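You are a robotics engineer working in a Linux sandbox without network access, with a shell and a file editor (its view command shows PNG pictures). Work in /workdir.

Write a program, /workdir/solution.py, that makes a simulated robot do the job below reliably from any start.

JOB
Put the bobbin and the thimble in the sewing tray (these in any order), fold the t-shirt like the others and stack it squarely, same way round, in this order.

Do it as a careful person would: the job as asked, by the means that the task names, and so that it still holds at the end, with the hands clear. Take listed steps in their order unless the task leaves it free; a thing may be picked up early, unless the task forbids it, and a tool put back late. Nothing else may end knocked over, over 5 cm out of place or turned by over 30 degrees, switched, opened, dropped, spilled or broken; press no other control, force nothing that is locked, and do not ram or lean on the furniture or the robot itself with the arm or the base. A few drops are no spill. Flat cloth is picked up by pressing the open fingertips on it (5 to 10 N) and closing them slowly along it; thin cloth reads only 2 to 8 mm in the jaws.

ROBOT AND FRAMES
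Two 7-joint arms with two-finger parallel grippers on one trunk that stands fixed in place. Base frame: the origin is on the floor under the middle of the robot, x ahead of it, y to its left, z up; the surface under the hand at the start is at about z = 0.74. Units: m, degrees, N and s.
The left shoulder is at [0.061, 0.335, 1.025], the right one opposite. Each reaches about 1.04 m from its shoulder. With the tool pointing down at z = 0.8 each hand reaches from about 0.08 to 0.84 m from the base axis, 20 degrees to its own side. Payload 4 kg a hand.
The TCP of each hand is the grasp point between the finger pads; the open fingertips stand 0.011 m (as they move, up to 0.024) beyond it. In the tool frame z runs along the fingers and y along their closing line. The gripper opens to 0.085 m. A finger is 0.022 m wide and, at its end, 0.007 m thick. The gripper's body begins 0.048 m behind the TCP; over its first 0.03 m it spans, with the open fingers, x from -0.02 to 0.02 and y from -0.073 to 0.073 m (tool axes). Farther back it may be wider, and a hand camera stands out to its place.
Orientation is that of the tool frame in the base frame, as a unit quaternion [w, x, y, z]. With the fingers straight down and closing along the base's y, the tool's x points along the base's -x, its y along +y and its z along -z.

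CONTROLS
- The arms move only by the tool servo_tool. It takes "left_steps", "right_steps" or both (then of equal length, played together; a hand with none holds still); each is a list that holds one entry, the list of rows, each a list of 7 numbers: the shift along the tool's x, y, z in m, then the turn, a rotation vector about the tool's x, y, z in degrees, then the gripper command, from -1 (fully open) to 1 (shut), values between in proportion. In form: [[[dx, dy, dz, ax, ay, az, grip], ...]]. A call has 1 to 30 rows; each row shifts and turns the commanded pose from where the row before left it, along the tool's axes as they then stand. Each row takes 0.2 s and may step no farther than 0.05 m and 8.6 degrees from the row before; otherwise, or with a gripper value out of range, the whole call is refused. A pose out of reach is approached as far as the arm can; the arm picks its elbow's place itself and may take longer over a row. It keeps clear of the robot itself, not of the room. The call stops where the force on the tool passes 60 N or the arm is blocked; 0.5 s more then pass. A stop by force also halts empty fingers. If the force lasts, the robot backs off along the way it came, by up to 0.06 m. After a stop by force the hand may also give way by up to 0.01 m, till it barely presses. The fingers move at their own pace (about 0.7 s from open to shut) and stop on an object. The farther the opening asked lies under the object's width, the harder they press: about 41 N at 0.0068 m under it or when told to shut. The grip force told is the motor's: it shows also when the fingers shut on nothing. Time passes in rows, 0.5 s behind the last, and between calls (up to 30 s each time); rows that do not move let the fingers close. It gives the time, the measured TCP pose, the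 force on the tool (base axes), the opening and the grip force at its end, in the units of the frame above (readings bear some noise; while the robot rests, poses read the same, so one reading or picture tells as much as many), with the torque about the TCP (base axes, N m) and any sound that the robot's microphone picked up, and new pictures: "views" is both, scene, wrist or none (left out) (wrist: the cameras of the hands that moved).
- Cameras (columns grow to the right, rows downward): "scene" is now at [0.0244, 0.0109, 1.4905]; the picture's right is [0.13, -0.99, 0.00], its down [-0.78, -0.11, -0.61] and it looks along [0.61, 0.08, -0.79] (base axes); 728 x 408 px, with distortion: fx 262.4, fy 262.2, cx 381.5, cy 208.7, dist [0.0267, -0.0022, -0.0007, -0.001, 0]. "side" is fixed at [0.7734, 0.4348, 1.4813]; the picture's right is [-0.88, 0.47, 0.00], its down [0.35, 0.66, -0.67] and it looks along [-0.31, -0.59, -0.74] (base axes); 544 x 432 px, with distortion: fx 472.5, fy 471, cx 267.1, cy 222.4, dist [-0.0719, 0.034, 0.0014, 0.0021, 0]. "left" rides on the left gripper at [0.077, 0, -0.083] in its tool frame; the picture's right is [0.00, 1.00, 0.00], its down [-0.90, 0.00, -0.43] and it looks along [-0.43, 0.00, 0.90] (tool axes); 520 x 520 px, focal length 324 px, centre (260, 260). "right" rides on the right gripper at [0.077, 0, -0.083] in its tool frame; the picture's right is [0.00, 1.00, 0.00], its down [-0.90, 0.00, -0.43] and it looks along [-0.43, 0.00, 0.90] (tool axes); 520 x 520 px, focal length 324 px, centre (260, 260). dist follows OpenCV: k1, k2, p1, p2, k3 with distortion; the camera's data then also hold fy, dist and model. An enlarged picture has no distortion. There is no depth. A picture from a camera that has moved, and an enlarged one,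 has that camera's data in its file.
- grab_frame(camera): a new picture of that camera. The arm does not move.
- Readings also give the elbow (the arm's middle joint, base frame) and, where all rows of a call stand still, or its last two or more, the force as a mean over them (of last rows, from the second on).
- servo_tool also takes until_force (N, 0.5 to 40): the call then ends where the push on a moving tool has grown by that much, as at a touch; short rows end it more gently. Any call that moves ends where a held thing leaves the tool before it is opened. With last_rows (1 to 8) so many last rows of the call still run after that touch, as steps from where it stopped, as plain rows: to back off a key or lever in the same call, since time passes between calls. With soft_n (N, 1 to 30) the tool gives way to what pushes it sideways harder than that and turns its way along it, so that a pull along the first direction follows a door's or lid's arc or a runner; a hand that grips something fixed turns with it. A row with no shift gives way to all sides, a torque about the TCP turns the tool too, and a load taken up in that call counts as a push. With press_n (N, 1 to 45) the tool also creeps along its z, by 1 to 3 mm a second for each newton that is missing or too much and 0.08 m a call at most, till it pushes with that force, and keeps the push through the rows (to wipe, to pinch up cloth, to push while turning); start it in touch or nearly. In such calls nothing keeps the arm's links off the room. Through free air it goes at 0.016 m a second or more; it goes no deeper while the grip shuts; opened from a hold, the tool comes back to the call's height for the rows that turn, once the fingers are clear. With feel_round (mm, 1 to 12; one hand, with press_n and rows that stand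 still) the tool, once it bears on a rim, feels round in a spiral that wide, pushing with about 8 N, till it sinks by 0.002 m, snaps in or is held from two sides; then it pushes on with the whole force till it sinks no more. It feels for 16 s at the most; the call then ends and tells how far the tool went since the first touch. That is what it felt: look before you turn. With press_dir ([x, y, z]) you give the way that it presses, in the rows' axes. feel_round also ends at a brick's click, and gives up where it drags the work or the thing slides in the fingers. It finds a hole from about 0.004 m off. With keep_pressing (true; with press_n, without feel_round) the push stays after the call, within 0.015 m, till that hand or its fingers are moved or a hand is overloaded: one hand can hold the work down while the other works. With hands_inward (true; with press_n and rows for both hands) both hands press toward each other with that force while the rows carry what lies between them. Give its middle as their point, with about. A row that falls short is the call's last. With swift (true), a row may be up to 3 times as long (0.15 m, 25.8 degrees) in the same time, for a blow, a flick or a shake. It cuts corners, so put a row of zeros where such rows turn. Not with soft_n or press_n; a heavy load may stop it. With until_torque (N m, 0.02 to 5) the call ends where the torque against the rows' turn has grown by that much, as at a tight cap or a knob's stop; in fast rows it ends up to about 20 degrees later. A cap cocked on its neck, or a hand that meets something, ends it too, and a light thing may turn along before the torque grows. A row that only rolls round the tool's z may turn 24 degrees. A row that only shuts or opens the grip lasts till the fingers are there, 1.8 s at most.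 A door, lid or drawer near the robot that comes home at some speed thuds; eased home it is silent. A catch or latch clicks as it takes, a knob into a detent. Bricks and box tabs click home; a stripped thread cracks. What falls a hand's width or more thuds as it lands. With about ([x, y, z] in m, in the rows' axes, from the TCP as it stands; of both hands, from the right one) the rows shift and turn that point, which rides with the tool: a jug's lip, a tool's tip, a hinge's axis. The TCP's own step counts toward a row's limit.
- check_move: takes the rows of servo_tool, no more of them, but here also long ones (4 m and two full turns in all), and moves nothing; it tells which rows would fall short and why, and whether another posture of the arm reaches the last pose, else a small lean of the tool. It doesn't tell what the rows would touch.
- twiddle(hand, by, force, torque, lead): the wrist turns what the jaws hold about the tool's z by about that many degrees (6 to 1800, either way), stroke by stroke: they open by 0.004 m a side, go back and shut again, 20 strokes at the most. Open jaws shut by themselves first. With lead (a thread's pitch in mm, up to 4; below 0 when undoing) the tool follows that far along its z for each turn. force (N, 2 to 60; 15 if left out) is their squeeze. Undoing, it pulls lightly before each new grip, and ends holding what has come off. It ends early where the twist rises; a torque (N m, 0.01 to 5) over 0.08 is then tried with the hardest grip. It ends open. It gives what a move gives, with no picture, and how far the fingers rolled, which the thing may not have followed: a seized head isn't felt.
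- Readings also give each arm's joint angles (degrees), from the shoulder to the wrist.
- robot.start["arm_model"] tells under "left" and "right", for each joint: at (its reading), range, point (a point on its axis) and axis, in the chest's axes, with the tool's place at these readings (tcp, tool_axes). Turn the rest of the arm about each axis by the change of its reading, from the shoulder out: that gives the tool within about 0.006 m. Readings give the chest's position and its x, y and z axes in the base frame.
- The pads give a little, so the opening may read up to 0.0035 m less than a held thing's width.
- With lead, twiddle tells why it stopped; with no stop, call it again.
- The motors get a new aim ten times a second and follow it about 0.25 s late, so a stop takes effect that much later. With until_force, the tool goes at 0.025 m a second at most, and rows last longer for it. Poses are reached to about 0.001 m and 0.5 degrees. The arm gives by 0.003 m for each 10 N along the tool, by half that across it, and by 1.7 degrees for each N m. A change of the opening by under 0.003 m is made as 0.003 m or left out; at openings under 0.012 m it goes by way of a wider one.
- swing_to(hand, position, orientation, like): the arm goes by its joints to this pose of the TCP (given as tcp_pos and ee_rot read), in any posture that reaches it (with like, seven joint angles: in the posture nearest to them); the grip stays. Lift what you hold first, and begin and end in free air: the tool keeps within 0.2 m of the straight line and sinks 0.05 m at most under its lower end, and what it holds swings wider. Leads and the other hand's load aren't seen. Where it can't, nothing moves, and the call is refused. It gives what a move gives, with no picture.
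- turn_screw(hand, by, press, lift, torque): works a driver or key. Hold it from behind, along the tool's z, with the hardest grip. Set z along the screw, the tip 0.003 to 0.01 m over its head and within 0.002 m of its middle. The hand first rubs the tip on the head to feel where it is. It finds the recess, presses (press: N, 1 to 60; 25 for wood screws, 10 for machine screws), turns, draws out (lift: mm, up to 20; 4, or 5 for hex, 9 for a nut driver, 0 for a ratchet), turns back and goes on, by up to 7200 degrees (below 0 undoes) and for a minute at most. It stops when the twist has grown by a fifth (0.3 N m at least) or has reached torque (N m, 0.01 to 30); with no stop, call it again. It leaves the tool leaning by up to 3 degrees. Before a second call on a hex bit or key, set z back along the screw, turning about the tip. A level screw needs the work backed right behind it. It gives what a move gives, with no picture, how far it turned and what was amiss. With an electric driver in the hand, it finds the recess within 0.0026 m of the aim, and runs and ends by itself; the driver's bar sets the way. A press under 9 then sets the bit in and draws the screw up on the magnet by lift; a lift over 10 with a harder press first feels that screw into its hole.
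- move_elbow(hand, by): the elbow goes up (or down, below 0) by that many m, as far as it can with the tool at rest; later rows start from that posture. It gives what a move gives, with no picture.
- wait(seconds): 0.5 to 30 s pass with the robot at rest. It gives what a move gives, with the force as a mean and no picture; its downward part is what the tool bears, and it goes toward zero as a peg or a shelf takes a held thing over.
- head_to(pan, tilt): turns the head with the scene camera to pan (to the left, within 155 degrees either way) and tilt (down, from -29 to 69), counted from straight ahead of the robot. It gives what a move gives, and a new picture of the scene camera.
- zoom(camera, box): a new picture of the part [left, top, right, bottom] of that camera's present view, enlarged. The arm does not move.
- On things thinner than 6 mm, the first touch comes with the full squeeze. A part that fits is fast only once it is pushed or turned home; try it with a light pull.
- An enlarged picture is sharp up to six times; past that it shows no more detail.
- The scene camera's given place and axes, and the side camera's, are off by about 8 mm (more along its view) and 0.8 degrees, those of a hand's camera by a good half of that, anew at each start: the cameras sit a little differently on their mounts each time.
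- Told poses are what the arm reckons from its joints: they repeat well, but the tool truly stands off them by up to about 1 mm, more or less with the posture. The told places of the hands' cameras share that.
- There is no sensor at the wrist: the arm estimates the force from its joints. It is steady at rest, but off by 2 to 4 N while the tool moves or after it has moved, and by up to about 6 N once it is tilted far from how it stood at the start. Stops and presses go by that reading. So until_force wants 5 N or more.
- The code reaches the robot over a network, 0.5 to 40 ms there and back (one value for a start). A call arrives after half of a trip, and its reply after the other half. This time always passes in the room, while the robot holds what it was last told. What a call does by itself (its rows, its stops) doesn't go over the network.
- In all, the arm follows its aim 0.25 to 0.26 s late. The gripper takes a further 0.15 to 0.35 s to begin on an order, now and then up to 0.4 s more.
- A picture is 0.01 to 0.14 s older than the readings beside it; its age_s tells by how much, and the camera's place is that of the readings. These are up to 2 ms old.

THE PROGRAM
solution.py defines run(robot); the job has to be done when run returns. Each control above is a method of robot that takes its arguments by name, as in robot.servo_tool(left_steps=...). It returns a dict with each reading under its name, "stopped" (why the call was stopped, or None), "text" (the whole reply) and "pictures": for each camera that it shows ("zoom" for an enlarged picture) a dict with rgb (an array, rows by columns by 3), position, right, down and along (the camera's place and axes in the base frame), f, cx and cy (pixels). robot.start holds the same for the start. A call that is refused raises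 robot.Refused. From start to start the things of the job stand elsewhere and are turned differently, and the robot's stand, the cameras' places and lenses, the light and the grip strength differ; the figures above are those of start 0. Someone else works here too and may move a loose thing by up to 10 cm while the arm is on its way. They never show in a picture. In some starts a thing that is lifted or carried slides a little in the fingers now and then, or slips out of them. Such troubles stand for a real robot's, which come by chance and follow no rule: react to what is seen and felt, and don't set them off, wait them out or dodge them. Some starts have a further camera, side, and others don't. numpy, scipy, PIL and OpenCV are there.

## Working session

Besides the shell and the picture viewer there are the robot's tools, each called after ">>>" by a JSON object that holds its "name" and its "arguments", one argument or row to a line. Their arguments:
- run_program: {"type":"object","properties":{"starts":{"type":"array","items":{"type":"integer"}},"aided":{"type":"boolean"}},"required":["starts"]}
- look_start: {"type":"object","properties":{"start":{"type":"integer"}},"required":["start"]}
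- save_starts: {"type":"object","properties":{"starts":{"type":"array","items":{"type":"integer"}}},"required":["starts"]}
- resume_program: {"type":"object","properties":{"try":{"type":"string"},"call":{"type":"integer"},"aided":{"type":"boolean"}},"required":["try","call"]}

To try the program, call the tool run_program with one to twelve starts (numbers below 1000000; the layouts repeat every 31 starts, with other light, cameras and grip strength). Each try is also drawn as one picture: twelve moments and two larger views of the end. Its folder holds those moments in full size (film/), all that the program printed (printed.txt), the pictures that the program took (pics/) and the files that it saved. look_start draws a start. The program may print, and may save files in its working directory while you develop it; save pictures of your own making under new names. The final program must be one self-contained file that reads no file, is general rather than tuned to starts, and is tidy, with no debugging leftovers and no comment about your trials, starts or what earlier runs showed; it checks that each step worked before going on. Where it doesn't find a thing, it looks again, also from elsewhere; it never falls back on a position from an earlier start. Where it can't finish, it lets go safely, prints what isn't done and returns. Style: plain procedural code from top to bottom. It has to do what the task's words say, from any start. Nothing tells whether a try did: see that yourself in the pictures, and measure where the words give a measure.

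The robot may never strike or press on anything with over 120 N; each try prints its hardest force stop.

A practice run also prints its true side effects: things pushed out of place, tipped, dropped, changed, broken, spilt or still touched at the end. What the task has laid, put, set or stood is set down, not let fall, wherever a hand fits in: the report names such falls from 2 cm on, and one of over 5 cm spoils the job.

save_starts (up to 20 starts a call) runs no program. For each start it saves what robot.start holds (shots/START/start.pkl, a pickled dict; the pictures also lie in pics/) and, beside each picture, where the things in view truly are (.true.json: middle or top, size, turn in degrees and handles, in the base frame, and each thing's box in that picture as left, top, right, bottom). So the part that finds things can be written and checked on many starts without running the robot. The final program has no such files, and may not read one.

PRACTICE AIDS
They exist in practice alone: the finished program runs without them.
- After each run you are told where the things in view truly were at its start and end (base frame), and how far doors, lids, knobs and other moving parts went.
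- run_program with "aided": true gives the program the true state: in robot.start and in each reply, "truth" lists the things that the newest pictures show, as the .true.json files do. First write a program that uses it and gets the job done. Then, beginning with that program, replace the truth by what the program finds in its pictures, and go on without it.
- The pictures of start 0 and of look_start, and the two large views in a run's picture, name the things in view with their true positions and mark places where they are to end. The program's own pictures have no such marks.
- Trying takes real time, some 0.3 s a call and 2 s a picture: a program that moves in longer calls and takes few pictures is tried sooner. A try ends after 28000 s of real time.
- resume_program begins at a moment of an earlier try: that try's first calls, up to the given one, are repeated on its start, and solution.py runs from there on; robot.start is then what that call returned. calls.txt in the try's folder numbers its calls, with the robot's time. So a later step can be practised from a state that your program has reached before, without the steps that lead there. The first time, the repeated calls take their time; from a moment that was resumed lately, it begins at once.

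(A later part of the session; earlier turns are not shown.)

```bash
cd /workdir && ls && wc -l src/*.py dev/*.py && cat src/a_base.py
```

```text
__pycache__
build.sh
bx.sh
dev
dry.sh
pics
runs
shots
solution.py
src
src_old
start0
tmp
   444 src/a_base.py
   165 src/b_sight.py
   223 src/c_scene.py
   131 src/d_parts.py
   280 src/e_shirt.py
   227 src/e_zfold.py
    26 src/f_run.py
    44 dev/e1.py
    39 dev/e2.py
    55 dev/e3.py
    33 dev/e3a.py
    82 dev/e4.py
    58 dev/e5.py
    41 dev/exp.py
    71 dev/hooks.py
    36 dev/k1.py
   107 dev/lib0.py
    38 dev/lib1.py
    40 dev/lib2.py
     5 dev/var.py
   149 dev/x0.py
  2294 total
import itertools

import numpy as np
import cv2
from scipy import ndimage
from scipy.optimize import least_squares
from scipy.spatial import cKDTree
from scipy.spatial.transform import Rotation

HANDS = ("left", "right")
TABLE_Z = 0.74
TIP = 0.024                  # shut fingertips beyond the TCP
WRIST = 0.31                 # wrist joint behind the TCP
ARM_REACH = 0.729            # from the shoulder to the wrist joint
UNSAFE = 1000.0              # the cost of a way that is not safe
STRAIGHT_DOWN = np.diag([-1.0, 1.0, -1.0])

state = {}


class GiveUp(Exception):
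    """A step failed and there is no way left to put it right."""


# ---------------------------------------------------------------- geometry

def heading(degrees):
    a = np.radians(degrees)
    return np.stack([np.cos(a), np.sin(a)], -1)


def bearing(v):
    v = np.asarray(v)
    return np.degrees(np.arctan2(v[..., 1], v[..., 0]))


def wrap(degrees, period=360.0):
    return (degrees + period / 2) % period - period / 2


def norm(v):
    return np.linalg.norm(v, axis=-1)


def at_height(xy, height):
    """The point that far above the table."""
    xy = np.asarray(xy, float)
    return np.concatenate([xy[..., :2], np.broadcast_to(TABLE_Z + np.asarray(height, float), xy.shape[:-1])[..., None]], -1)


def turn(vector):
    """Rotation matrices from rotation vectors (radians)."""
    vector = np.asarray(vector, float)
    return Rotation.from_rotvec(vector.reshape(-1, 3)).as_matrix().reshape(vector.shape[:-1] + (3, 3))


def turn_of(matrix):
    return Rotation.from_matrix(matrix.reshape(-1, 3, 3)).as_rotvec().reshape(matrix.shape[:-2] + (3,))


def tool_axes(yaw, lean=(0.0, 0.0)):
    """Fingers down, turned by yaw, then tipped by the level vector lean (degrees) toward where it points."""
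    yaw, lean = np.radians(yaw), np.radians(lean)
    tilt = np.stack([lean[..., 1], -lean[..., 0], 0 * lean[..., 0]], -1)
    return turn(tilt) @ turn(np.multiply.outer(yaw, [0.0, 0.0, 1.0])) @ STRAIGHT_DOWN


def grip_for(opening):
    return float(np.clip(1 - 2 * opening / 0.085, -1, 1))


def tip_beyond_tcp(opening):
    return float(np.sqrt(0.05713 ** 2 - (opening / 2 - 0.0049) ** 2)) - 0.0325


# ---------------------------------------------------------------- arm model

def chain(hand, joints):
    """Joint points, joint axes, TCP and tool axes for an array of joint readings."""
    model = state["model"][hand]
    angles = np.radians(joints - model["at"])
    rot = np.broadcast_to(np.eye(3), angles.shape[:-1] + (3, 3))
    shift = np.zeros(angles.shape[:-1] + (3,)) + state["chest"]
    points, axes = [], []
    for i in range(7):
        point, axis = model["point"][i], model["axis"][i]
        points.append(rot @ point + shift)
        axes.append(rot @ axis)
        k = np.cross(np.eye(3), axis)
        a = angles[..., i, None, None]
        rot = rot @ (np.eye(3) + np.sin(a) * k + (1 - np.cos(a)) * (k @ k))
        shift = points[-1] - rot @ point
    return np.stack(points, -2), np.stack(axes, -2), rot @ model["tcp"] + shift, rot @ model["tool_axes"].T


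def follow(hand, joints, places, axes):
    """The joints along ways of poses (way, step, ...), moving as little as they can, as the arm does."""
    q = np.broadcast_to(joints, (len(places), 7)).astype(float)
    track = []
    for step in range(places.shape[1]):
        for _ in range(2):
            points, directions, tcp, rot = chain(hand, q)
            jacobian = np.concatenate([np.cross(directions, tcp[:, None] - points), directions], -1)
            off = axes[:, step] @ rot.transpose(0, 2, 1)
            twist = np.stack([off[:, 2, 1] - off[:, 1, 2], off[:, 0, 2] - off[:, 2, 0], off[:, 1, 0] - off[:, 0, 1]], -1)
            error = np.concatenate([places[:, step] - tcp, twist / 2], -1)
            weights = np.linalg.solve(jacobian.transpose(0, 2, 1) @ jacobian + 1e-4 * np.eye(6), error[..., None])
            q = q + np.clip(np.degrees(jacobian @ weights)[..., 0], -25, 25)
        track.append(q)
    return np.stack(track, 1)


# A "spot" is a hand's pose as six numbers: the shut fingertips' x, y, z, then yaw and lean as in tool_axes.

def spot(xy, height, yaw, lean=(0.0, 0.0)):
    return np.array([xy[0], xy[1], TABLE_Z + height, yaw, lean[0], lean[1]], float)


def poses_of(spots):
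    axes = tool_axes(spots[..., 3], spots[..., 4:6])
    return spots[..., :3] - TIP * axes[..., 2], axes


def between(a, b, steps):
    """Even steps from a (left out) to b; a and b may be arrays of spots."""
    share = np.arange(1, steps + 1)[:, None] / steps
    return a[..., None, :] + (b - a)[..., None, :] * share


# Balls round the gripper, its camera and the wrist: x, y, z in the tool frame and radius.
HAND_BALLS = np.array([[0, 0, 0.008, 0.016], [0, 0.022, -0.04, 0.026], [0, -0.022, -0.04, 0.026],
                       [0, 0.028, -0.082, 0.032], [0, -0.028, -0.082, 0.032], [0.08, 0, -0.095, 0.026],
                       [-0.05, 0, -0.11, 0.027], [0.058, 0, -0.17, 0.032],
                       [0, 0, -0.13, 0.047], [0, 0, -0.19, 0.048], [0, 0, -0.25, 0.048], [0, 0, -0.31, 0.056]])
ARM_RADII = np.array([0.05, 0.05, 0.052, 0.072, 0.06, 0.055, 0.052])
RADII = np.concatenate([HAND_BALLS[:, 3], ARM_RADII])


def balls(hand, joints):
    """The middles of the balls that wrap the arm; their sizes are RADII."""
    points, _, tcp, rot = chain(hand, joints)
    shoulder, elbow, wrist = points[..., 1, :], points[..., 3, :], points[..., 5, :]
    arm = [wrist + (elbow - wrist) * k for k in (0.25, 0.5, 0.75, 1.0)]
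    arm += [elbow + (shoulder - elbow) * k for k in (0.2, 0.4, 0.6)]
    return np.concatenate([tcp[..., None, :] + HAND_BALLS[:, :3] @ np.swapaxes(rot, -1, -2), np.stack(arm, -2)], -2)


def margins(hand, joints, spots):
    """The room kept along ways of spots (way, step, 6) by the reach, each joint and the arm's bulk, in cm or in
    steps of 4 degrees, below 0 where the way is not safe. Also gives the joints along the ways."""
    places, axes = poses_of(spots)
    stretch = places - WRIST * axes[..., 2] - state["chest"] - state["model"][hand]["point"][1]
    length = norm(stretch)[..., None]
    track = follow(hand, joints, places - stretch * np.maximum(1 - ARM_REACH / length, 0), axes)
    low, high = state["model"][hand]["range"].T
    spare = np.minimum(track - low - [10, 10, 10, 0, 10, 8, 12], high - track - [10, 10, 10, 3, 10, 8, 12]) / 4
    spare[..., 5] = np.minimum(spare[..., 5], (track[..., 5] - 4) / 4)
    return np.concatenate([(ARM_REACH - length) * 100, spare, room_gap(balls(hand, track)) * 100], -1), track


def room_gap(middles):
    """The least gaps between an arm's balls and the table top, the walls and the tall things on the table."""
    gaps = [(middles[..., 1:, 2] - TABLE_Z - RADII[1:]).min(-1) * 4]
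    for normal, offset in state["walls"]:
        gaps.append((middles[..., :2] @ normal - offset - RADII - state["doubt"]).min(-1))
    if "clutter" in state:
        corner, cell, distances = state["clutter"]
        cells = np.moveaxis((middles[..., 1:, :] - corner) / cell, -1, 0)
        gaps.append((ndimage.map_coordinates(distances, cells, order=1, mode="nearest") - RADII[1:]).min(-1) * 2)
    return np.stack(gaps, -1)


def arms_gap(left_joints, right_joints):
    """The gap between each ball of either arm and the other arm."""
    a, b = balls("left", left_joints), balls("right", right_joints)
    squares = (a * a).sum(-1)[..., :, None] + (b * b).sum(-1)[..., None, :] - 2 * a @ np.swapaxes(b, -1, -2)
    gaps = np.sqrt(np.maximum(squares, 0)) - RADII[:, None] - RADII
    return np.concatenate([gaps.min(-1), gaps.min(-2)], -1)


def safety(ways, joints):
    """All margins (way, step, figure) of ways {hand: (way, step, 6)} played together from these joints; a hand with
    joints but no way holds still. Also gives the joints along the ways."""
    figures, tracks = [], {hand: q[None, None] for hand, q in joints.items()}
    for hand in ways:
        margin, tracks[hand] = margins(hand, joints[hand], ways[hand])
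        figures.append(margin)
    if len(tracks) == 2:
        figures.append(arms_gap(tracks["left"], tracks["right"]) * 100)
    return np.concatenate(figures, -1), tracks


def legs_of(corners, step, angle):
    """Into how many steps each leg between the corners (hand, corner, 6) has to be cut."""
    legs = np.diff(corners, axis=1)
    roll, tip = abs(legs[..., 3]), norm(legs[..., 4:6])
    turning = np.hypot(roll, tip) + 0.25 * np.minimum(roll, tip)
    return np.maximum(np.ceil(np.maximum(norm(legs[..., :3]) / step, turning / angle).max(0) - 1e-6), 1).astype(int)


def cut(corners, counts):
    return np.concatenate([between(corners[..., i, :], corners[..., i + 1, :], n) for i, n in enumerate(counts)], -2)


# A "key" is a spot and three more numbers that tell how readily it gives, in degrees: in yaw, in lean across the
# closing line and in lean along it.
FREE, LOOSE, FIRM, PINCH = (60, 40, 40), (30, 35, 35), (15, 20, 15), (10, 22, 1.5)


def key(xy, height, yaw, give, lean=(0.0, 0.0)):
    return np.r_[spot(xy, height, yaw, lean), give]


def bend(keys, others):
    """Bends the keys {hand: (key, 9)} as little as it takes to make the way through them safe, with the other hands
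    at the given joints. Gives the cost, the bent spots and the joints at the first of them."""
    hands = list(keys)
    given = np.array([keys[hand] for hand in hands])
    slack, shape = given[..., 6:], given[..., 6:].shape
    openers = [easy_pose(hand, keys[hand][0]) for hand in hands]
    joints = {**others, **{hand: opener[1] for hand, opener in zip(hands, openers)}}
    corners = np.concatenate([[opener[0][None] for opener in openers], given[..., :6]], 1)
    counts = np.r_[4, legs_of(corners[:, 1:], 0.07, 22.0)]

    def trial(changes):
        turned = changes.reshape((-1,) + shape) * slack
        bent = np.repeat(corners[None], len(turned), 0)
        bent[:, :, 1:, 3] += turned[..., 0]
        yaw = bent[:, :, 1:, 3]
        bent[:, :, 1:, 4:6] += turned[..., 1:2] * heading(yaw) + turned[..., 2:3] * heading(yaw + 90)
        bent[:, :, 0, 3] = bent[:, :, 1, 3]
        ways = cut(bent, counts)
        figures, tracks = safety({hand: ways[:, i] for i, hand in enumerate(hands)}, joints)
        figures = figures[:, 3:].reshape(len(figures), -1)
        misses = [changes, 0.4 * np.diff(turned, axis=2).reshape(len(turned), -1) / 20, 1.5 * np.minimum(figures - 1.0, 0)]
        return np.concatenate(misses, 1), figures.min(1), bent, tracks

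    size = int(np.prod(shape))
    changes, shares = np.zeros(size), np.array([0, 0.03, 0.1, 0.25, 0.5, 0.75, 1.0])[:, None]
    misses, least, bent, tracks = trial(changes[None])
    best = 0
    for _ in range(20 if misses.any() else 0):
        probes = trial(changes + np.vstack([np.zeros(size), 0.02 * np.eye(size)]))[0]
        slopes = (probes[1:] - probes[0]) / 0.02
        step = np.linalg.solve(slopes @ slopes.T + 0.5 * np.eye(size), -slopes @ probes[0])
        step *= min(1.0, 35 / max(abs(step * slack.ravel()).max(), 1e-9))
        misses, least, bent, tracks = trial(changes + shares * step)
        costs = (misses ** 2).sum(1)
        best = int(np.argmin(costs))
        changes = changes + shares[best] * step
        if costs[best] > 0.98 * costs[0]:
            break
    cost = (misses[best] ** 2).sum() + (UNSAFE if least[best] < 0 else 0)
    return cost, dict(zip(hands, bent[best, :, 1:])), {hand: tracks[hand][best, 3] for hand in hands}


def plan(options):
    """The cheapest safe way among the options {hand: [(cost, keys)]}, each also tried with the hand turned half
    round; a hand with none rests. Gives the cost, the spots, the first joints and which option each hand took."""
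    others = {hand: state["rest"][hand][1] for hand in HANDS if hand not in options}
    alone = []
    for hand, choices in options.items():
        found = []
        for number, (cost, keys) in enumerate(choices):
            keys = np.array(keys)
            rolls = keys[:, 3] - middle_yaw(hand, keys)
            half_turns = sorted(range(-720, 721, 180), key=lambda more: abs(rolls + more).max())
            for more in half_turns[:1 + (abs(rolls + half_turns[1]).max() < 175)]:
                turned = keys + more * np.eye(9)[3]
                result = bend({hand: turned}, others)
                found.append((cost + result[0], cost, turned, number, result))
        alone.append(sorted(found, key=lambda choice: choice[0]))
    best = None
    for choices in sorted(itertools.product(*alone), key=lambda choices: sum(choice[0] for choice in choices))[:6]:
        if best and best[0] < sum(choice[0] for choice in choices) + 1.0:
            break
        cost, spots, joints = choices[0][4] if others else bend({h: c[2] for h, c in zip(options, choices)}, others)
        cost += sum(choice[1] for choice in choices)
        if not best or cost < best[0]:
            best = cost, spots, joints, {hand: choice[3] for hand, choice in zip(options, choices)}
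    return best


# ---------------------------------------------------------------- motion

def note(reply):
    state["now"] = reply
    return reply


def joints_of(hand):
    return np.array(state["now"][hand + "_joint angles"], float)


def opening(hand):
    return state["now"][hand + "_opening"]


def pose(hand):
    w, x, y, z = state["now"][hand + "_ee_rot"]
    return np.array(state["now"][hand + "_tcp_pos"], float), Rotation.from_quat([x, y, z, w]).as_matrix()


def shoulder(hand):
    return state["chest"][:2] + state["model"][hand]["point"][0][:2]


def middle_yaw(hand, xy):
    """The yaw at which the wrist's roll is in the middle of its range."""
    return bearing(np.asarray(xy)[..., :2] - shoulder(hand)) + (180 if hand == "left" else -180)


def here(hand):
    place, axes = pose(hand)
    along = axes[:, 2]
    lean = np.degrees(np.arccos(np.clip(-along[2], -1, 1))) * along[:2] / max(norm(along[:2]), 1e-9)
    yaw = bearing(-(tool_axes(0.0, lean) @ STRAIGHT_DOWN).T @ axes[:, 0])
    tip = place + TIP * along
    guess = middle_yaw(hand, tip) + joints_of(hand)[6] * (-1 if hand == "left" else 1)
    return np.array([*tip, guess + wrap(yaw - guess), *lean])


def easy_pose(hand, where):
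    """A spot well within reach on the way to this one, and about the joints for it with the elbow up."""
    side = 1 if hand == "right" else -1
    az = bearing(where[:2] - shoulder(hand))
    joints = np.array([side * az, 20, 0, 90, 0, 70, side * (where[3] - middle_yaw(hand, where))])
    return spot(shoulder(hand) + 0.48 * heading(az), 0.2, where[3]), joints


def elbow_up(hand, where):
    """The joints that hold the hand at this spot with the elbow up."""
    first, joints = easy_pose(hand, where)
    return margins(hand, joints, between(first, where, 6)[None])[1][0, -1]


def spread(goals, step=0.044):
    """Ways from the present spots through the goals {hand: spots}, in steps that a row can make."""
    corners = np.array([np.vstack([here(hand), goal]) for hand, goal in goals.items()])
    return dict(zip(goals, cut(corners, legs_of(corners, step, 8.0))))


def play(robot, ways, **options):
    """Runs the ways, with each hand's grip as last set."""
    steps = {}
    for hand, way in ways.items():
        place, axes = pose(hand)
        places, turns = poses_of(way)
        before, turns_before = np.vstack([place, places[:-1]]), np.concatenate([axes[None], turns[:-1]])
        shift = np.einsum("nji,nj->ni", turns_before, places - before)
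        twist = np.degrees(turn_of(turns_before.transpose(0, 2, 1) @ turns))
        steps[hand] = np.c_[shift, twist, np.full(len(way), state["grip"][hand])].tolist()
    count = len(next(iter(ways.values())))
    for first in range(0, count, 30):
        given = {key: value for key, value in options.items() if key != "views" or first + 30 >= count}
        reply = note(robot.servo_tool(**{hand + "_steps": [rows[first:first + 30]] for hand, rows in steps.items()}, **given))
        if reply["stopped"]:
            break
    return reply


def hold_still(robot, openings, rows=1, **options):
    """Rows that only set the fingers of these hands; an opening of 0 shuts them."""
    for hand, width in openings.items():
        state["grip"][hand] = grip_for(width)
    steps = {hand + "_steps": [[[0, 0, 0, 0, 0, 0, state["grip"][hand]]] * rows] for hand in openings}
    return note(robot.servo_tool(**steps, **options))


def glide(robot, goals, step=0.044, **options):
    """Straight legs through the goals {hand: spots}. Gives why the arms stopped short, or None."""
    return play(robot, spread(goals, step), **options)["stopped"]


def stretch_of(spots, first, last=None):
    return {hand: way[first:last] for hand, way in spots.items()}


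def raised(where, by):
    return where + by * np.eye(len(where))[2]


def drawn_back(where, by):
    """The spot that far back along the fingers."""
    return where - by * np.r_[tool_axes(where[3], where[4:6])[:, 2], np.zeros(len(where) - 3)]


def swing(robot, hand, joints, where=None, splits=2):
    """One swing by the joints, in two halves if the robot finds no way."""
    place, axes = chain(hand, joints)[2:] if where is None else poses_of(where)
    x, y, z, w = Rotation.from_matrix(axes).as_quat()
    try:
        reply = note(robot.swing_to(hand=hand, position=place.tolist(), orientation=[w, x, y, z], like=joints.tolist()))
    except robot.Refused as e:
        trace("refused", hand, joints_of(hand), joints, str(e))  #D
        return splits > 0 and swing(robot, hand, (joints + joints_of(hand)) / 2, None, splits - 1) \
            and swing(robot, hand, joints, where, splits - 1)
    if reply["stopped"]: trace("swing stopped", hand, joints, reply["stopped"])  #D
    return not reply["stopped"]


def travel(robot, goals):
    """Swings empty hands to the goals {hand: (spot, joints)} and a hand with none to its rest, by way of the rests
    where the way is not clear. A swing keeps clear of the other arm by itself, but not of the room."""
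    goals = {**state["rest"], **goals}
    for attempt in range(3):
        plans = []
        for resting in ([], ["left"], ["right"], ["left", "right"], ["right", "left"])[3 * min(attempt, 1):]:
            for order in (HANDS, HANDS[::-1]):
                joints, swings, room, apart = {hand: joints_of(hand) for hand in HANDS}, [], 0.012, 0.012
                for hand, (where, end) in [(h, state["rest"][h]) for h in resting] + [(h, goals[h]) for h in order]:
                    if abs(end - joints[hand]).max() > 1.5:
                        way = {**joints, hand: between(joints[hand], end, 24)}
                        room = min(room, room_gap(balls(hand, way[hand]))[2:-2].min())
                        apart = min(apart, arms_gap(way["left"], way["right"])[2:-2].min())
                        swings.append((hand, end, where))
                        joints[hand] = end
                plans.append((0.002 * len(swings) - 3 * room - apart, room, apart, swings))
        _, room, apart, swings = min(plans, key=lambda plan: plan[0])
        if min(room, apart) < 0: trace("tight travel", room, apart, [(h, e.round()) for h, e, w in swings])  #D
        if room > -0.03 and all(swing(robot, *one) for one in swings):
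            return
        for hand in HANDS:
            glide(robot, {hand: [drawn_back(here(hand), 0.04)]})
    raise GiveUp("the arms found no clear way")


def set_out(robot, route):
    """Brings the hands to the first spots of a planned route and gives its spots."""
    cost, spots, joints, _ = route
    if cost >= UNSAFE:
        raise GiveUp("the work is out of the arms' safe reach")
    travel(robot, {hand: (spots[hand][0], joints[hand]) for hand in spots})
    return spots


def begin(robot):
    start = note(robot.start)
    state["chest"] = np.array(start["chest position"], float)
    state["model"] = {hand: {key: np.array(value, float) for key, value in start["arm_model"][hand].items()} for hand in HANDS}
    for model in state["model"].values():
        model["axis"] /= norm(model["axis"])[:, None]
    state["grip"] = {hand: -1.0 for hand in HANDS}
    state["walls"], state["doubt"], state["mount"], state["casts"] = [], 0.03, {}, {}
```

```bash
cd /workdir && cat src/e_shirt.py
```

```text
# ---------------------------------------------------------------- seeing the shirt

# The flat shirt's outline in shirt coordinates: across from its middle line, and up from its hem.
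HALF_SHIRT = np.array([(0.119, 0), (0.119, 0.205), (0.153, 0.187), (0.2, 0.243), (0.118, 0.295), (0.046, 0.32), (0.02, 0.31)])
SHIRT = np.vstack([HALF_SHIRT, HALF_SHIRT[::-1] * [-1, 1]])
HEM_CORNER, SLEEVE_TIP = HALF_SHIRT[0], HALF_SHIRT[3]
SHIRT_MIDDLE = np.array([0, 0.16])

# A "lie" tells how the shirt lies: where the middle of its hem is, and the direction of its collar.


def placed(points, origin, angle):
    """Shirt coordinates on the table."""
    points = np.asarray(points, float)
    return origin + points[..., :1] * heading(angle - 90) + points[..., 1:2] * heading(angle)


def unplaced(points, origin, angle):
    return (points - origin) @ np.array([heading(angle - 90), heading(angle)]).T


def along_edges(polygon, gap=0.003):
    ends = np.roll(polygon, -1, 0)
    return np.vstack([between(a, b, max(int(norm(b - a) / gap), 1)) for a, b in zip(polygon, ends)])


def shirt_outline(views, near, level, on_pile=False):
    """The outline of the largest piece of cloth near that place, anticlockwise in steps of 1 mm, or None."""
    grid = grid_round(near, 0.33, 0.001)
    cloth = agreed(views, "cloth", at_height(grid, level)) > 0.5 if views else np.zeros(grid.shape[:2], bool)
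    cloth &= on_table(grid, 0.05) > 0
    if not on_pile:
        hidden = True
        for view in views:
            gaps = [box_gap(behind(view, grid, level, height), state["pile"]) for height in (0.005, PILE_HEIGHT)]
            hidden &= (np.minimum(*gaps) < 0.006) | np.isnan(sample(view, "cloth", at_height(grid, level)))
        cloth &= ~hidden
    cloth = cv2.morphologyEx(cloth.astype(np.uint8), cv2.MORPH_OPEN, np.ones((4, 4) if on_pile else (5, 5)))
    outlines = [o for o in cv2.findContours(cloth, cv2.RETR_EXTERNAL, cv2.CHAIN_APPROX_NONE)[0] if cv2.contourArea(o) > 5000]
    if not outlines:
        return None
    columns, rows = max(outlines, key=cv2.contourArea)[:, 0].T
    points = ndimage.gaussian_filter1d(grid[rows, columns], 1.2, axis=0, mode="wrap")
    if cv2.contourArea(points.astype(np.float32), oriented=True) < 0:
        points = points[::-1]
    run = np.r_[0, np.cumsum(norm(np.diff(points, axis=0)))]
    return np.stack([np.interp(np.arange(0, run[-1], 0.001), run, values) for values in points.T], -1)


def see_shirt(robot, near, angle, distance, level, on_pile=False):
    """Looks at the shirt from both sides of that direction, and from elsewhere if need be. Gives outline and views."""
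    for wider in (0.0, 0.1, 0.2):
        views = []
        for side in (-1, 1):
            way = side * heading(angle + 450 * wider)
            views += look(robot, near + (0.03 + wider) * way, distance, angle, -12 * way)
        outline = shirt_outline(views, near, level, on_pile)
        if outline is not None:
            return outline, views
    raise GiveUp("the shirt is not to be seen")


def fit_shape(shape, outline, lie=None):
    """Lays the shape's points on the outline, from the given lie or else from all round. Gives the lie and how far
    each point is from the outline."""
    tree, fits = cKDTree(outline), []
    starts = [lie] if lie else [(outline.mean(0) - placed(shape.mean(0), 0, a), a) for a in np.arange(0.0, 360.0, 30.0)]
    for origin, angle in starts:
        for _ in range(40):
            points = placed(shape, origin, angle)
            misses, nearest = tree.query(points)
            weights = 1 / (1 + (misses / (2 * np.median(misses) + 0.001)) ** 2)
            a, b = np.average(points, 0, weights), np.average(outline[nearest], 0, weights)
            p, q = points - a, outline[nearest] - b
            change = np.degrees(np.arctan2(weights @ (p[:, 0] * q[:, 1] - p[:, 1] * q[:, 0]), weights @ (p * q).sum(1)))
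            origin, angle = placed(origin - a, b, change + 90), angle + change
        fits.append((misses.mean() + cKDTree(points).query(outline[::3])[0].mean(), (origin, wrap(angle)), misses))
    return min(fits, key=lambda fit: fit[0])[1:]


def corners_of(outline, span=18):
    """The outline's outward corners, sharpest first: how far it turns there, its tip and its two edges' directions."""
    back, ahead = np.roll(outline, span, 0) - outline, np.roll(outline, -span, 0) - outline
    turns = wrap(bearing(ahead) - bearing(-back))
    peaks = np.nonzero((turns == ndimage.maximum_filter1d(turns, 2 * span, mode="wrap")) & (turns > 35))[0]
    corners = []
    for i in peaks[np.argsort(-turns[peaks])]:
        edges = [bearing(outline[(i + way * (span + 4)) % len(outline)] - outline[(i + way * 4) % len(outline)]) for way in (-1, 1)]
        corners.append((turns[i], outline[i], edges))
    return corners


# A "bite" is a place to pinch an edge: the middle between the open fingers, the direction out of the cloth, and the
# opening. The outer finger comes down just beside the cloth.

def bite_at(outline, point, outward, width, deeper=0.0):
    local = unplaced(outline, point, outward)
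    near = (abs(local[:, 0]) < 0.005) & (abs(local[:, 1]) < 0.035)
    edge = local[near, 1][np.argsort(abs(local[near, 1]))[:10]].mean() if near.any() else 0.0
    return point + (edge + 0.003 - deeper - width / 2) * heading(outward), outward, width


def corner_bites(outline, corner, width, inset, deeper=0.0):
    """The bites on the two edges of a corner."""
    _, tip, edges = corner
    return [bite_at(outline, tip + inset * heading(edge), edge + way, width, deeper) for edge, way in zip(edges, (90, -90))]


def seen_closer(views, outline, corner):
    """The outline and the corner as the camera nearest to that corner shows them."""
    view = min(views, key=lambda view: norm(view["position"][:2] - corner[1]))
    own = shirt_outline([view], outline.mean(0), 0.003)
    same = [other for other in corners_of(own) if norm(other[1] - corner[1]) < 0.012] if own is not None else []
    return (own, same[0]) if same else (outline, corner)


# ---------------------------------------------------------------- holding cloth

HOLDING = 0.0012             # the least opening of fingers that have cloth between them


def pinch(robot, hand, where, bite, force=7):
    """Presses the open fingers on the cloth and shuts them; after a miss, again a little farther in."""
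    _, outward, width = bite
    for attempt in range(3):
        if attempt:
            width, where = width + 0.005, where - np.r_[0.005 * heading(outward), 0, 0, 0, 0]
            hold_still(robot, {hand: width})
            glide(robot, {hand: [raised(here(hand), 0.015), raised(where, 0.015), where]}, 0.02)
        hold_still(robot, {hand: width}, 2, press_n=force + 2 * attempt)
        hold_still(robot, {hand: 0}, press_n=force + 2 * attempt)
        trace("pinch", hand, here(hand), opening(hand), state["now"][hand + "_grip_force"])  #D
        if opening(hand) >= HOLDING:
            return True
    return False


def taking_keys(bite, first, away, height):
    """The four keys by which one of two hands comes to its bite: the first hand pinches at key 1, the second at
    key 3, and each keeps off in the direction away meanwhile."""
    place, outward, _ = bite
    yaw, aside = outward + 90, place + 0.05 * away
    if first:
        return [key(place, 0.11, yaw, LOOSE), key(place, height, yaw, PINCH),
                key(place, height + 0.006, yaw, LOOSE), key(place, height + 0.006, yaw, LOOSE)]
    return [key(aside, 0.14, yaw, FREE), key(aside, 0.12, yaw, FREE), key(place, 0.06, yaw, LOOSE), key(place, height, yaw, PINCH)]


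def take_cloth(robot, route, bites, force=7, slide=0.0):
    """Sets out on a route that begins with the taking keys, and pinches. Gives its spots, or None after a miss."""
    spots = set_out(robot, route)
    for hand in spots:
        state["grip"][hand] = grip_for(bites[hand][route[3][hand]][2])
    for hand, (first, last) in zip(spots, ((1, 2), (2, 4))):
        where = spots[hand][last - 1]
        lean = norm(where[4:])
        where[:3] += np.r_[0.007 * where[4:] / max(lean, 15), 0.011 * np.sin(np.radians(lean))]
        bite = bites[hand][route[3][hand]]
        beside = np.r_[slide * heading(bite[1]), 0, 0, 0, 0]
        coming = np.array([raised(beside, 0.03), raised(beside, 0.002 if slide else 0.01)])
        legs = {h: np.insert(way, -1, way[-1] + coming * (h == hand), 0) for h, way in stretch_of(spots, first, last).items()}
        if glide(robot, legs) or not pinch(robot, hand, where, bite, force):
            let_go(robot, spots)
            return None
    return spots


def carry(robot, goals, step=0.03):
    """Moves hands that hold cloth; tells whether all still do at the end."""
    stopped = glide(robot, goals, step)
    trace("carry", stopped, [opening(hand) for hand in goals])  #D
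    return not stopped and all(opening(hand) > HOLDING / 2 for hand in goals)


def let_go(robot, hands, onward=None, width=0.02):
    """Opens the fingers a little and leaves by the given spots, or else straight up."""
    hold_still(robot, {hand: width for hand in hands})
    glide(robot, onward or {hand: [raised(here(hand), max(TABLE_Z + 0.1 - here(hand)[2], 0.02))] for hand in hands}, 0.025)


def leaving_keys(last, comb=None):
    """Back along the fingers or else low along the level vector comb, to lay the pinched edge down; then up."""
    back = drawn_back(last, 0.025) if comb is None else raised(last, T("combup", 0.01)) + np.r_[comb, np.zeros(7)]
    return [back, np.r_[back[:2], back[2] + 0.11, back[3:6], FREE]]


# ---------------------------------------------------------------- laying the shirt flat

GRIPS = np.array([(-0.187, 0.238), (-0.108, 0.011)])      # where a sleeve and the hem below it are held
HANG = 0.385                 # height of the hands from which the shirt just reaches the table


def choose_lies():
    """Lies that have room for the flat shirt within good reach, the best first."""
    angle = state["table"][0]
    centres = grid_round(state["middle"], 0.45, 0.01).reshape(-1, 2)
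    centres = centres[on_table(centres) > 0.15]
    rim, fits = along_edges(SHIRT, 0.015) - SHIRT_MIDDLE, []
    for a in angle + np.arange(55.0, 136.0, 5.0):
        points = placed(rim, centres[:, None], a)
        room = free_room(points).min(1)
        start = placed(GRIPS - SHIRT_MIDDLE, centres[:, None], a) + (HANG + 0.04) * heading(a - 90 + T("phi", 10))
        swept = np.minimum.reduce([on_table(start, None) - 0.04, clutter_gap(start) - 0.05, box_gap(start, state["pile"])]).min(1)
        far = [norm(placed(point - SHIRT_MIDDLE, centres, a) - shoulder(hand)) for hand, point in zip(HANDS, (SLEEVE_TIP, HEM_CORNER))]
        cost = 150 * np.maximum(0.015 - room, 0) + 40 * np.maximum(0.03 - room, 0) + 300 * np.maximum(-room, 0) - 60 * np.minimum(swept, 0)
        cost += sum((np.maximum(reach - 0.7, 0) / 0.15) ** 2 for reach in far) + ((a - angle - 100) / 50) ** 2
        best = cost.argmin()
        fits.append((cost[best], centres[best] - 0.16 * heading(a), a, room[best], swept[best]))
    fits.sort(key=lambda fit: fit[0])
    trace("lies", fits[0])  #D
    return [fit[1:3] for fit in fits[:4]]


def lay_flat(robot, corners, lie):
    """Takes the shirt by two corners {hand: (outline, corner)}, lets it hang out and lays it down toward the robot."""
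    tips = np.array([corners[hand][1][1] for hand in HANDS])
    line, middle = bearing(tips[0] - tips[1]), tips.mean(0)
    ends = placed(GRIPS, *lie)
    turned = wrap(bearing(ends[0] - ends[1]) - line)
    far = heading(lie[1] - 90 + T("phi", 10))
    lower = (ends @ far - (ends @ far).min()) * T("tilt", 1.0)
    drag = T("drag", 0.05)
    options, bites = {}, {}
    for i, (hand, side) in enumerate(zip(HANDS, (1, -1))):
        bites[hand] = sorted(corner_bites(*corners[hand], T("w0", 0.02), T("in0", 0.011), T("deep0", 0.0015)), key=lambda bite: abs(wrap(bite[1] - line, 180)))[:1]
        keys = taking_keys(bites[hand][0], i == 0, side * heading(line), 0.004)
        yaw, top = keys[0][3], HANG - lower[i]
        keys[1][4:6] = T("lean0", 0) * heading(bites[hand][0][1] - 90) * (i == 0)
        apart = side * norm(ends[0] - ends[1]) / 2
        keys += [key(middle + 0.95 * apart * heading(line + turned / 2) - 0.04 * far, 0.19, yaw + turned / 2, LOOSE),
                 key(middle + ends[i] - ends.mean(0), top + 0.03, yaw + turned, FREE),
                 key(ends[i] + (top + drag) * far, top + 0.02, yaw + turned, FREE),
                 key(ends[i] + (top + drag * 0.6) * far, top, yaw + turned, FREE)]
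        keys += [key(ends[i] + (max(h - lower[i], 0) + drag * 0.6 * h / HANG) * far, 0.008 + max(h - lower[i], 0), yaw + turned, give)
                 for h, give in ((0.2, LOOSE), (max(lower.max(), 0.03), LOOSE), (0, FIRM))]
        options[hand] = [(0, keys + leaving_keys(keys[-1]))]
    route = plan(options)
    trace_route("lay", route)  #D
    if route[0] >= UNSAFE:
        return False
    spots = take_cloth(robot, route, bites, 7, T("slide", 0.014))
    if spots is None:
        return True
    if carry(robot, stretch_of(spots, 4, 7), 0.04):
        hold_still(robot, {hand: 0 for hand in HANDS}, 3)
        if carry(robot, stretch_of(spots, 7, 11), 0.026):
            let_go(robot, HANDS, stretch_of(spots, 11))
            return True
    glide(robot, stretch_of(spots, 10, 11), 0.03)
    let_go(robot, HANDS)
    return True


def spread_shirt(robot):
    """Gets the shirt to lie flat on its front. Gives its lie and outline."""
    lies = choose_lies()
    near = state["heap"]
    outline, views = see_shirt(robot, near, state["table"][0] + 90, 0.3, 0.003)
    for attempt in range(4):
        corners = corners_of(outline)
        pairs = [(a, b) for a, b in itertools.permutations(corners[:5], 2)
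                 if (a[1] - b[1]) @ heading(state["table"][0] + 90) > 0 and norm(a[1] - b[1]) > 0.12]
        if not pairs:
            raise GiveUp("the shirt shows no corners to take it by")
        pair = max(pairs, key=lambda pair: pair[0][0] + pair[1][0] - 300 * (pair[0][1] + pair[1][1]) @ heading(state["table"][0]))
        trace_top("heap", views, outline, [c[1] for c in pair], [c[0] for c in corners])  #D
        for lie in lies:
            if lay_flat(robot, {hand: seen_closer(views, outline, corner) for hand, corner in zip(HANDS, pair)}, lie):
                break
        else:
            raise GiveUp("the shirt is out of the arms' safe reach")
        outline, views = see_shirt(robot, placed(SHIRT_MIDDLE, *lie), lie[1], 0.42, 0.003)
        lie, misses = fit_shape(along_edges(SHIRT), outline)
        trace_top("flat", views, outline, placed(along_edges(SHIRT), *lie), (lie, misses.mean(), misses.max()))  #D
        if misses.mean() < 0.012:
            return lie, outline
        raise GiveUp("not flat")  #D
    raise GiveUp("the shirt would not lie flat")
```

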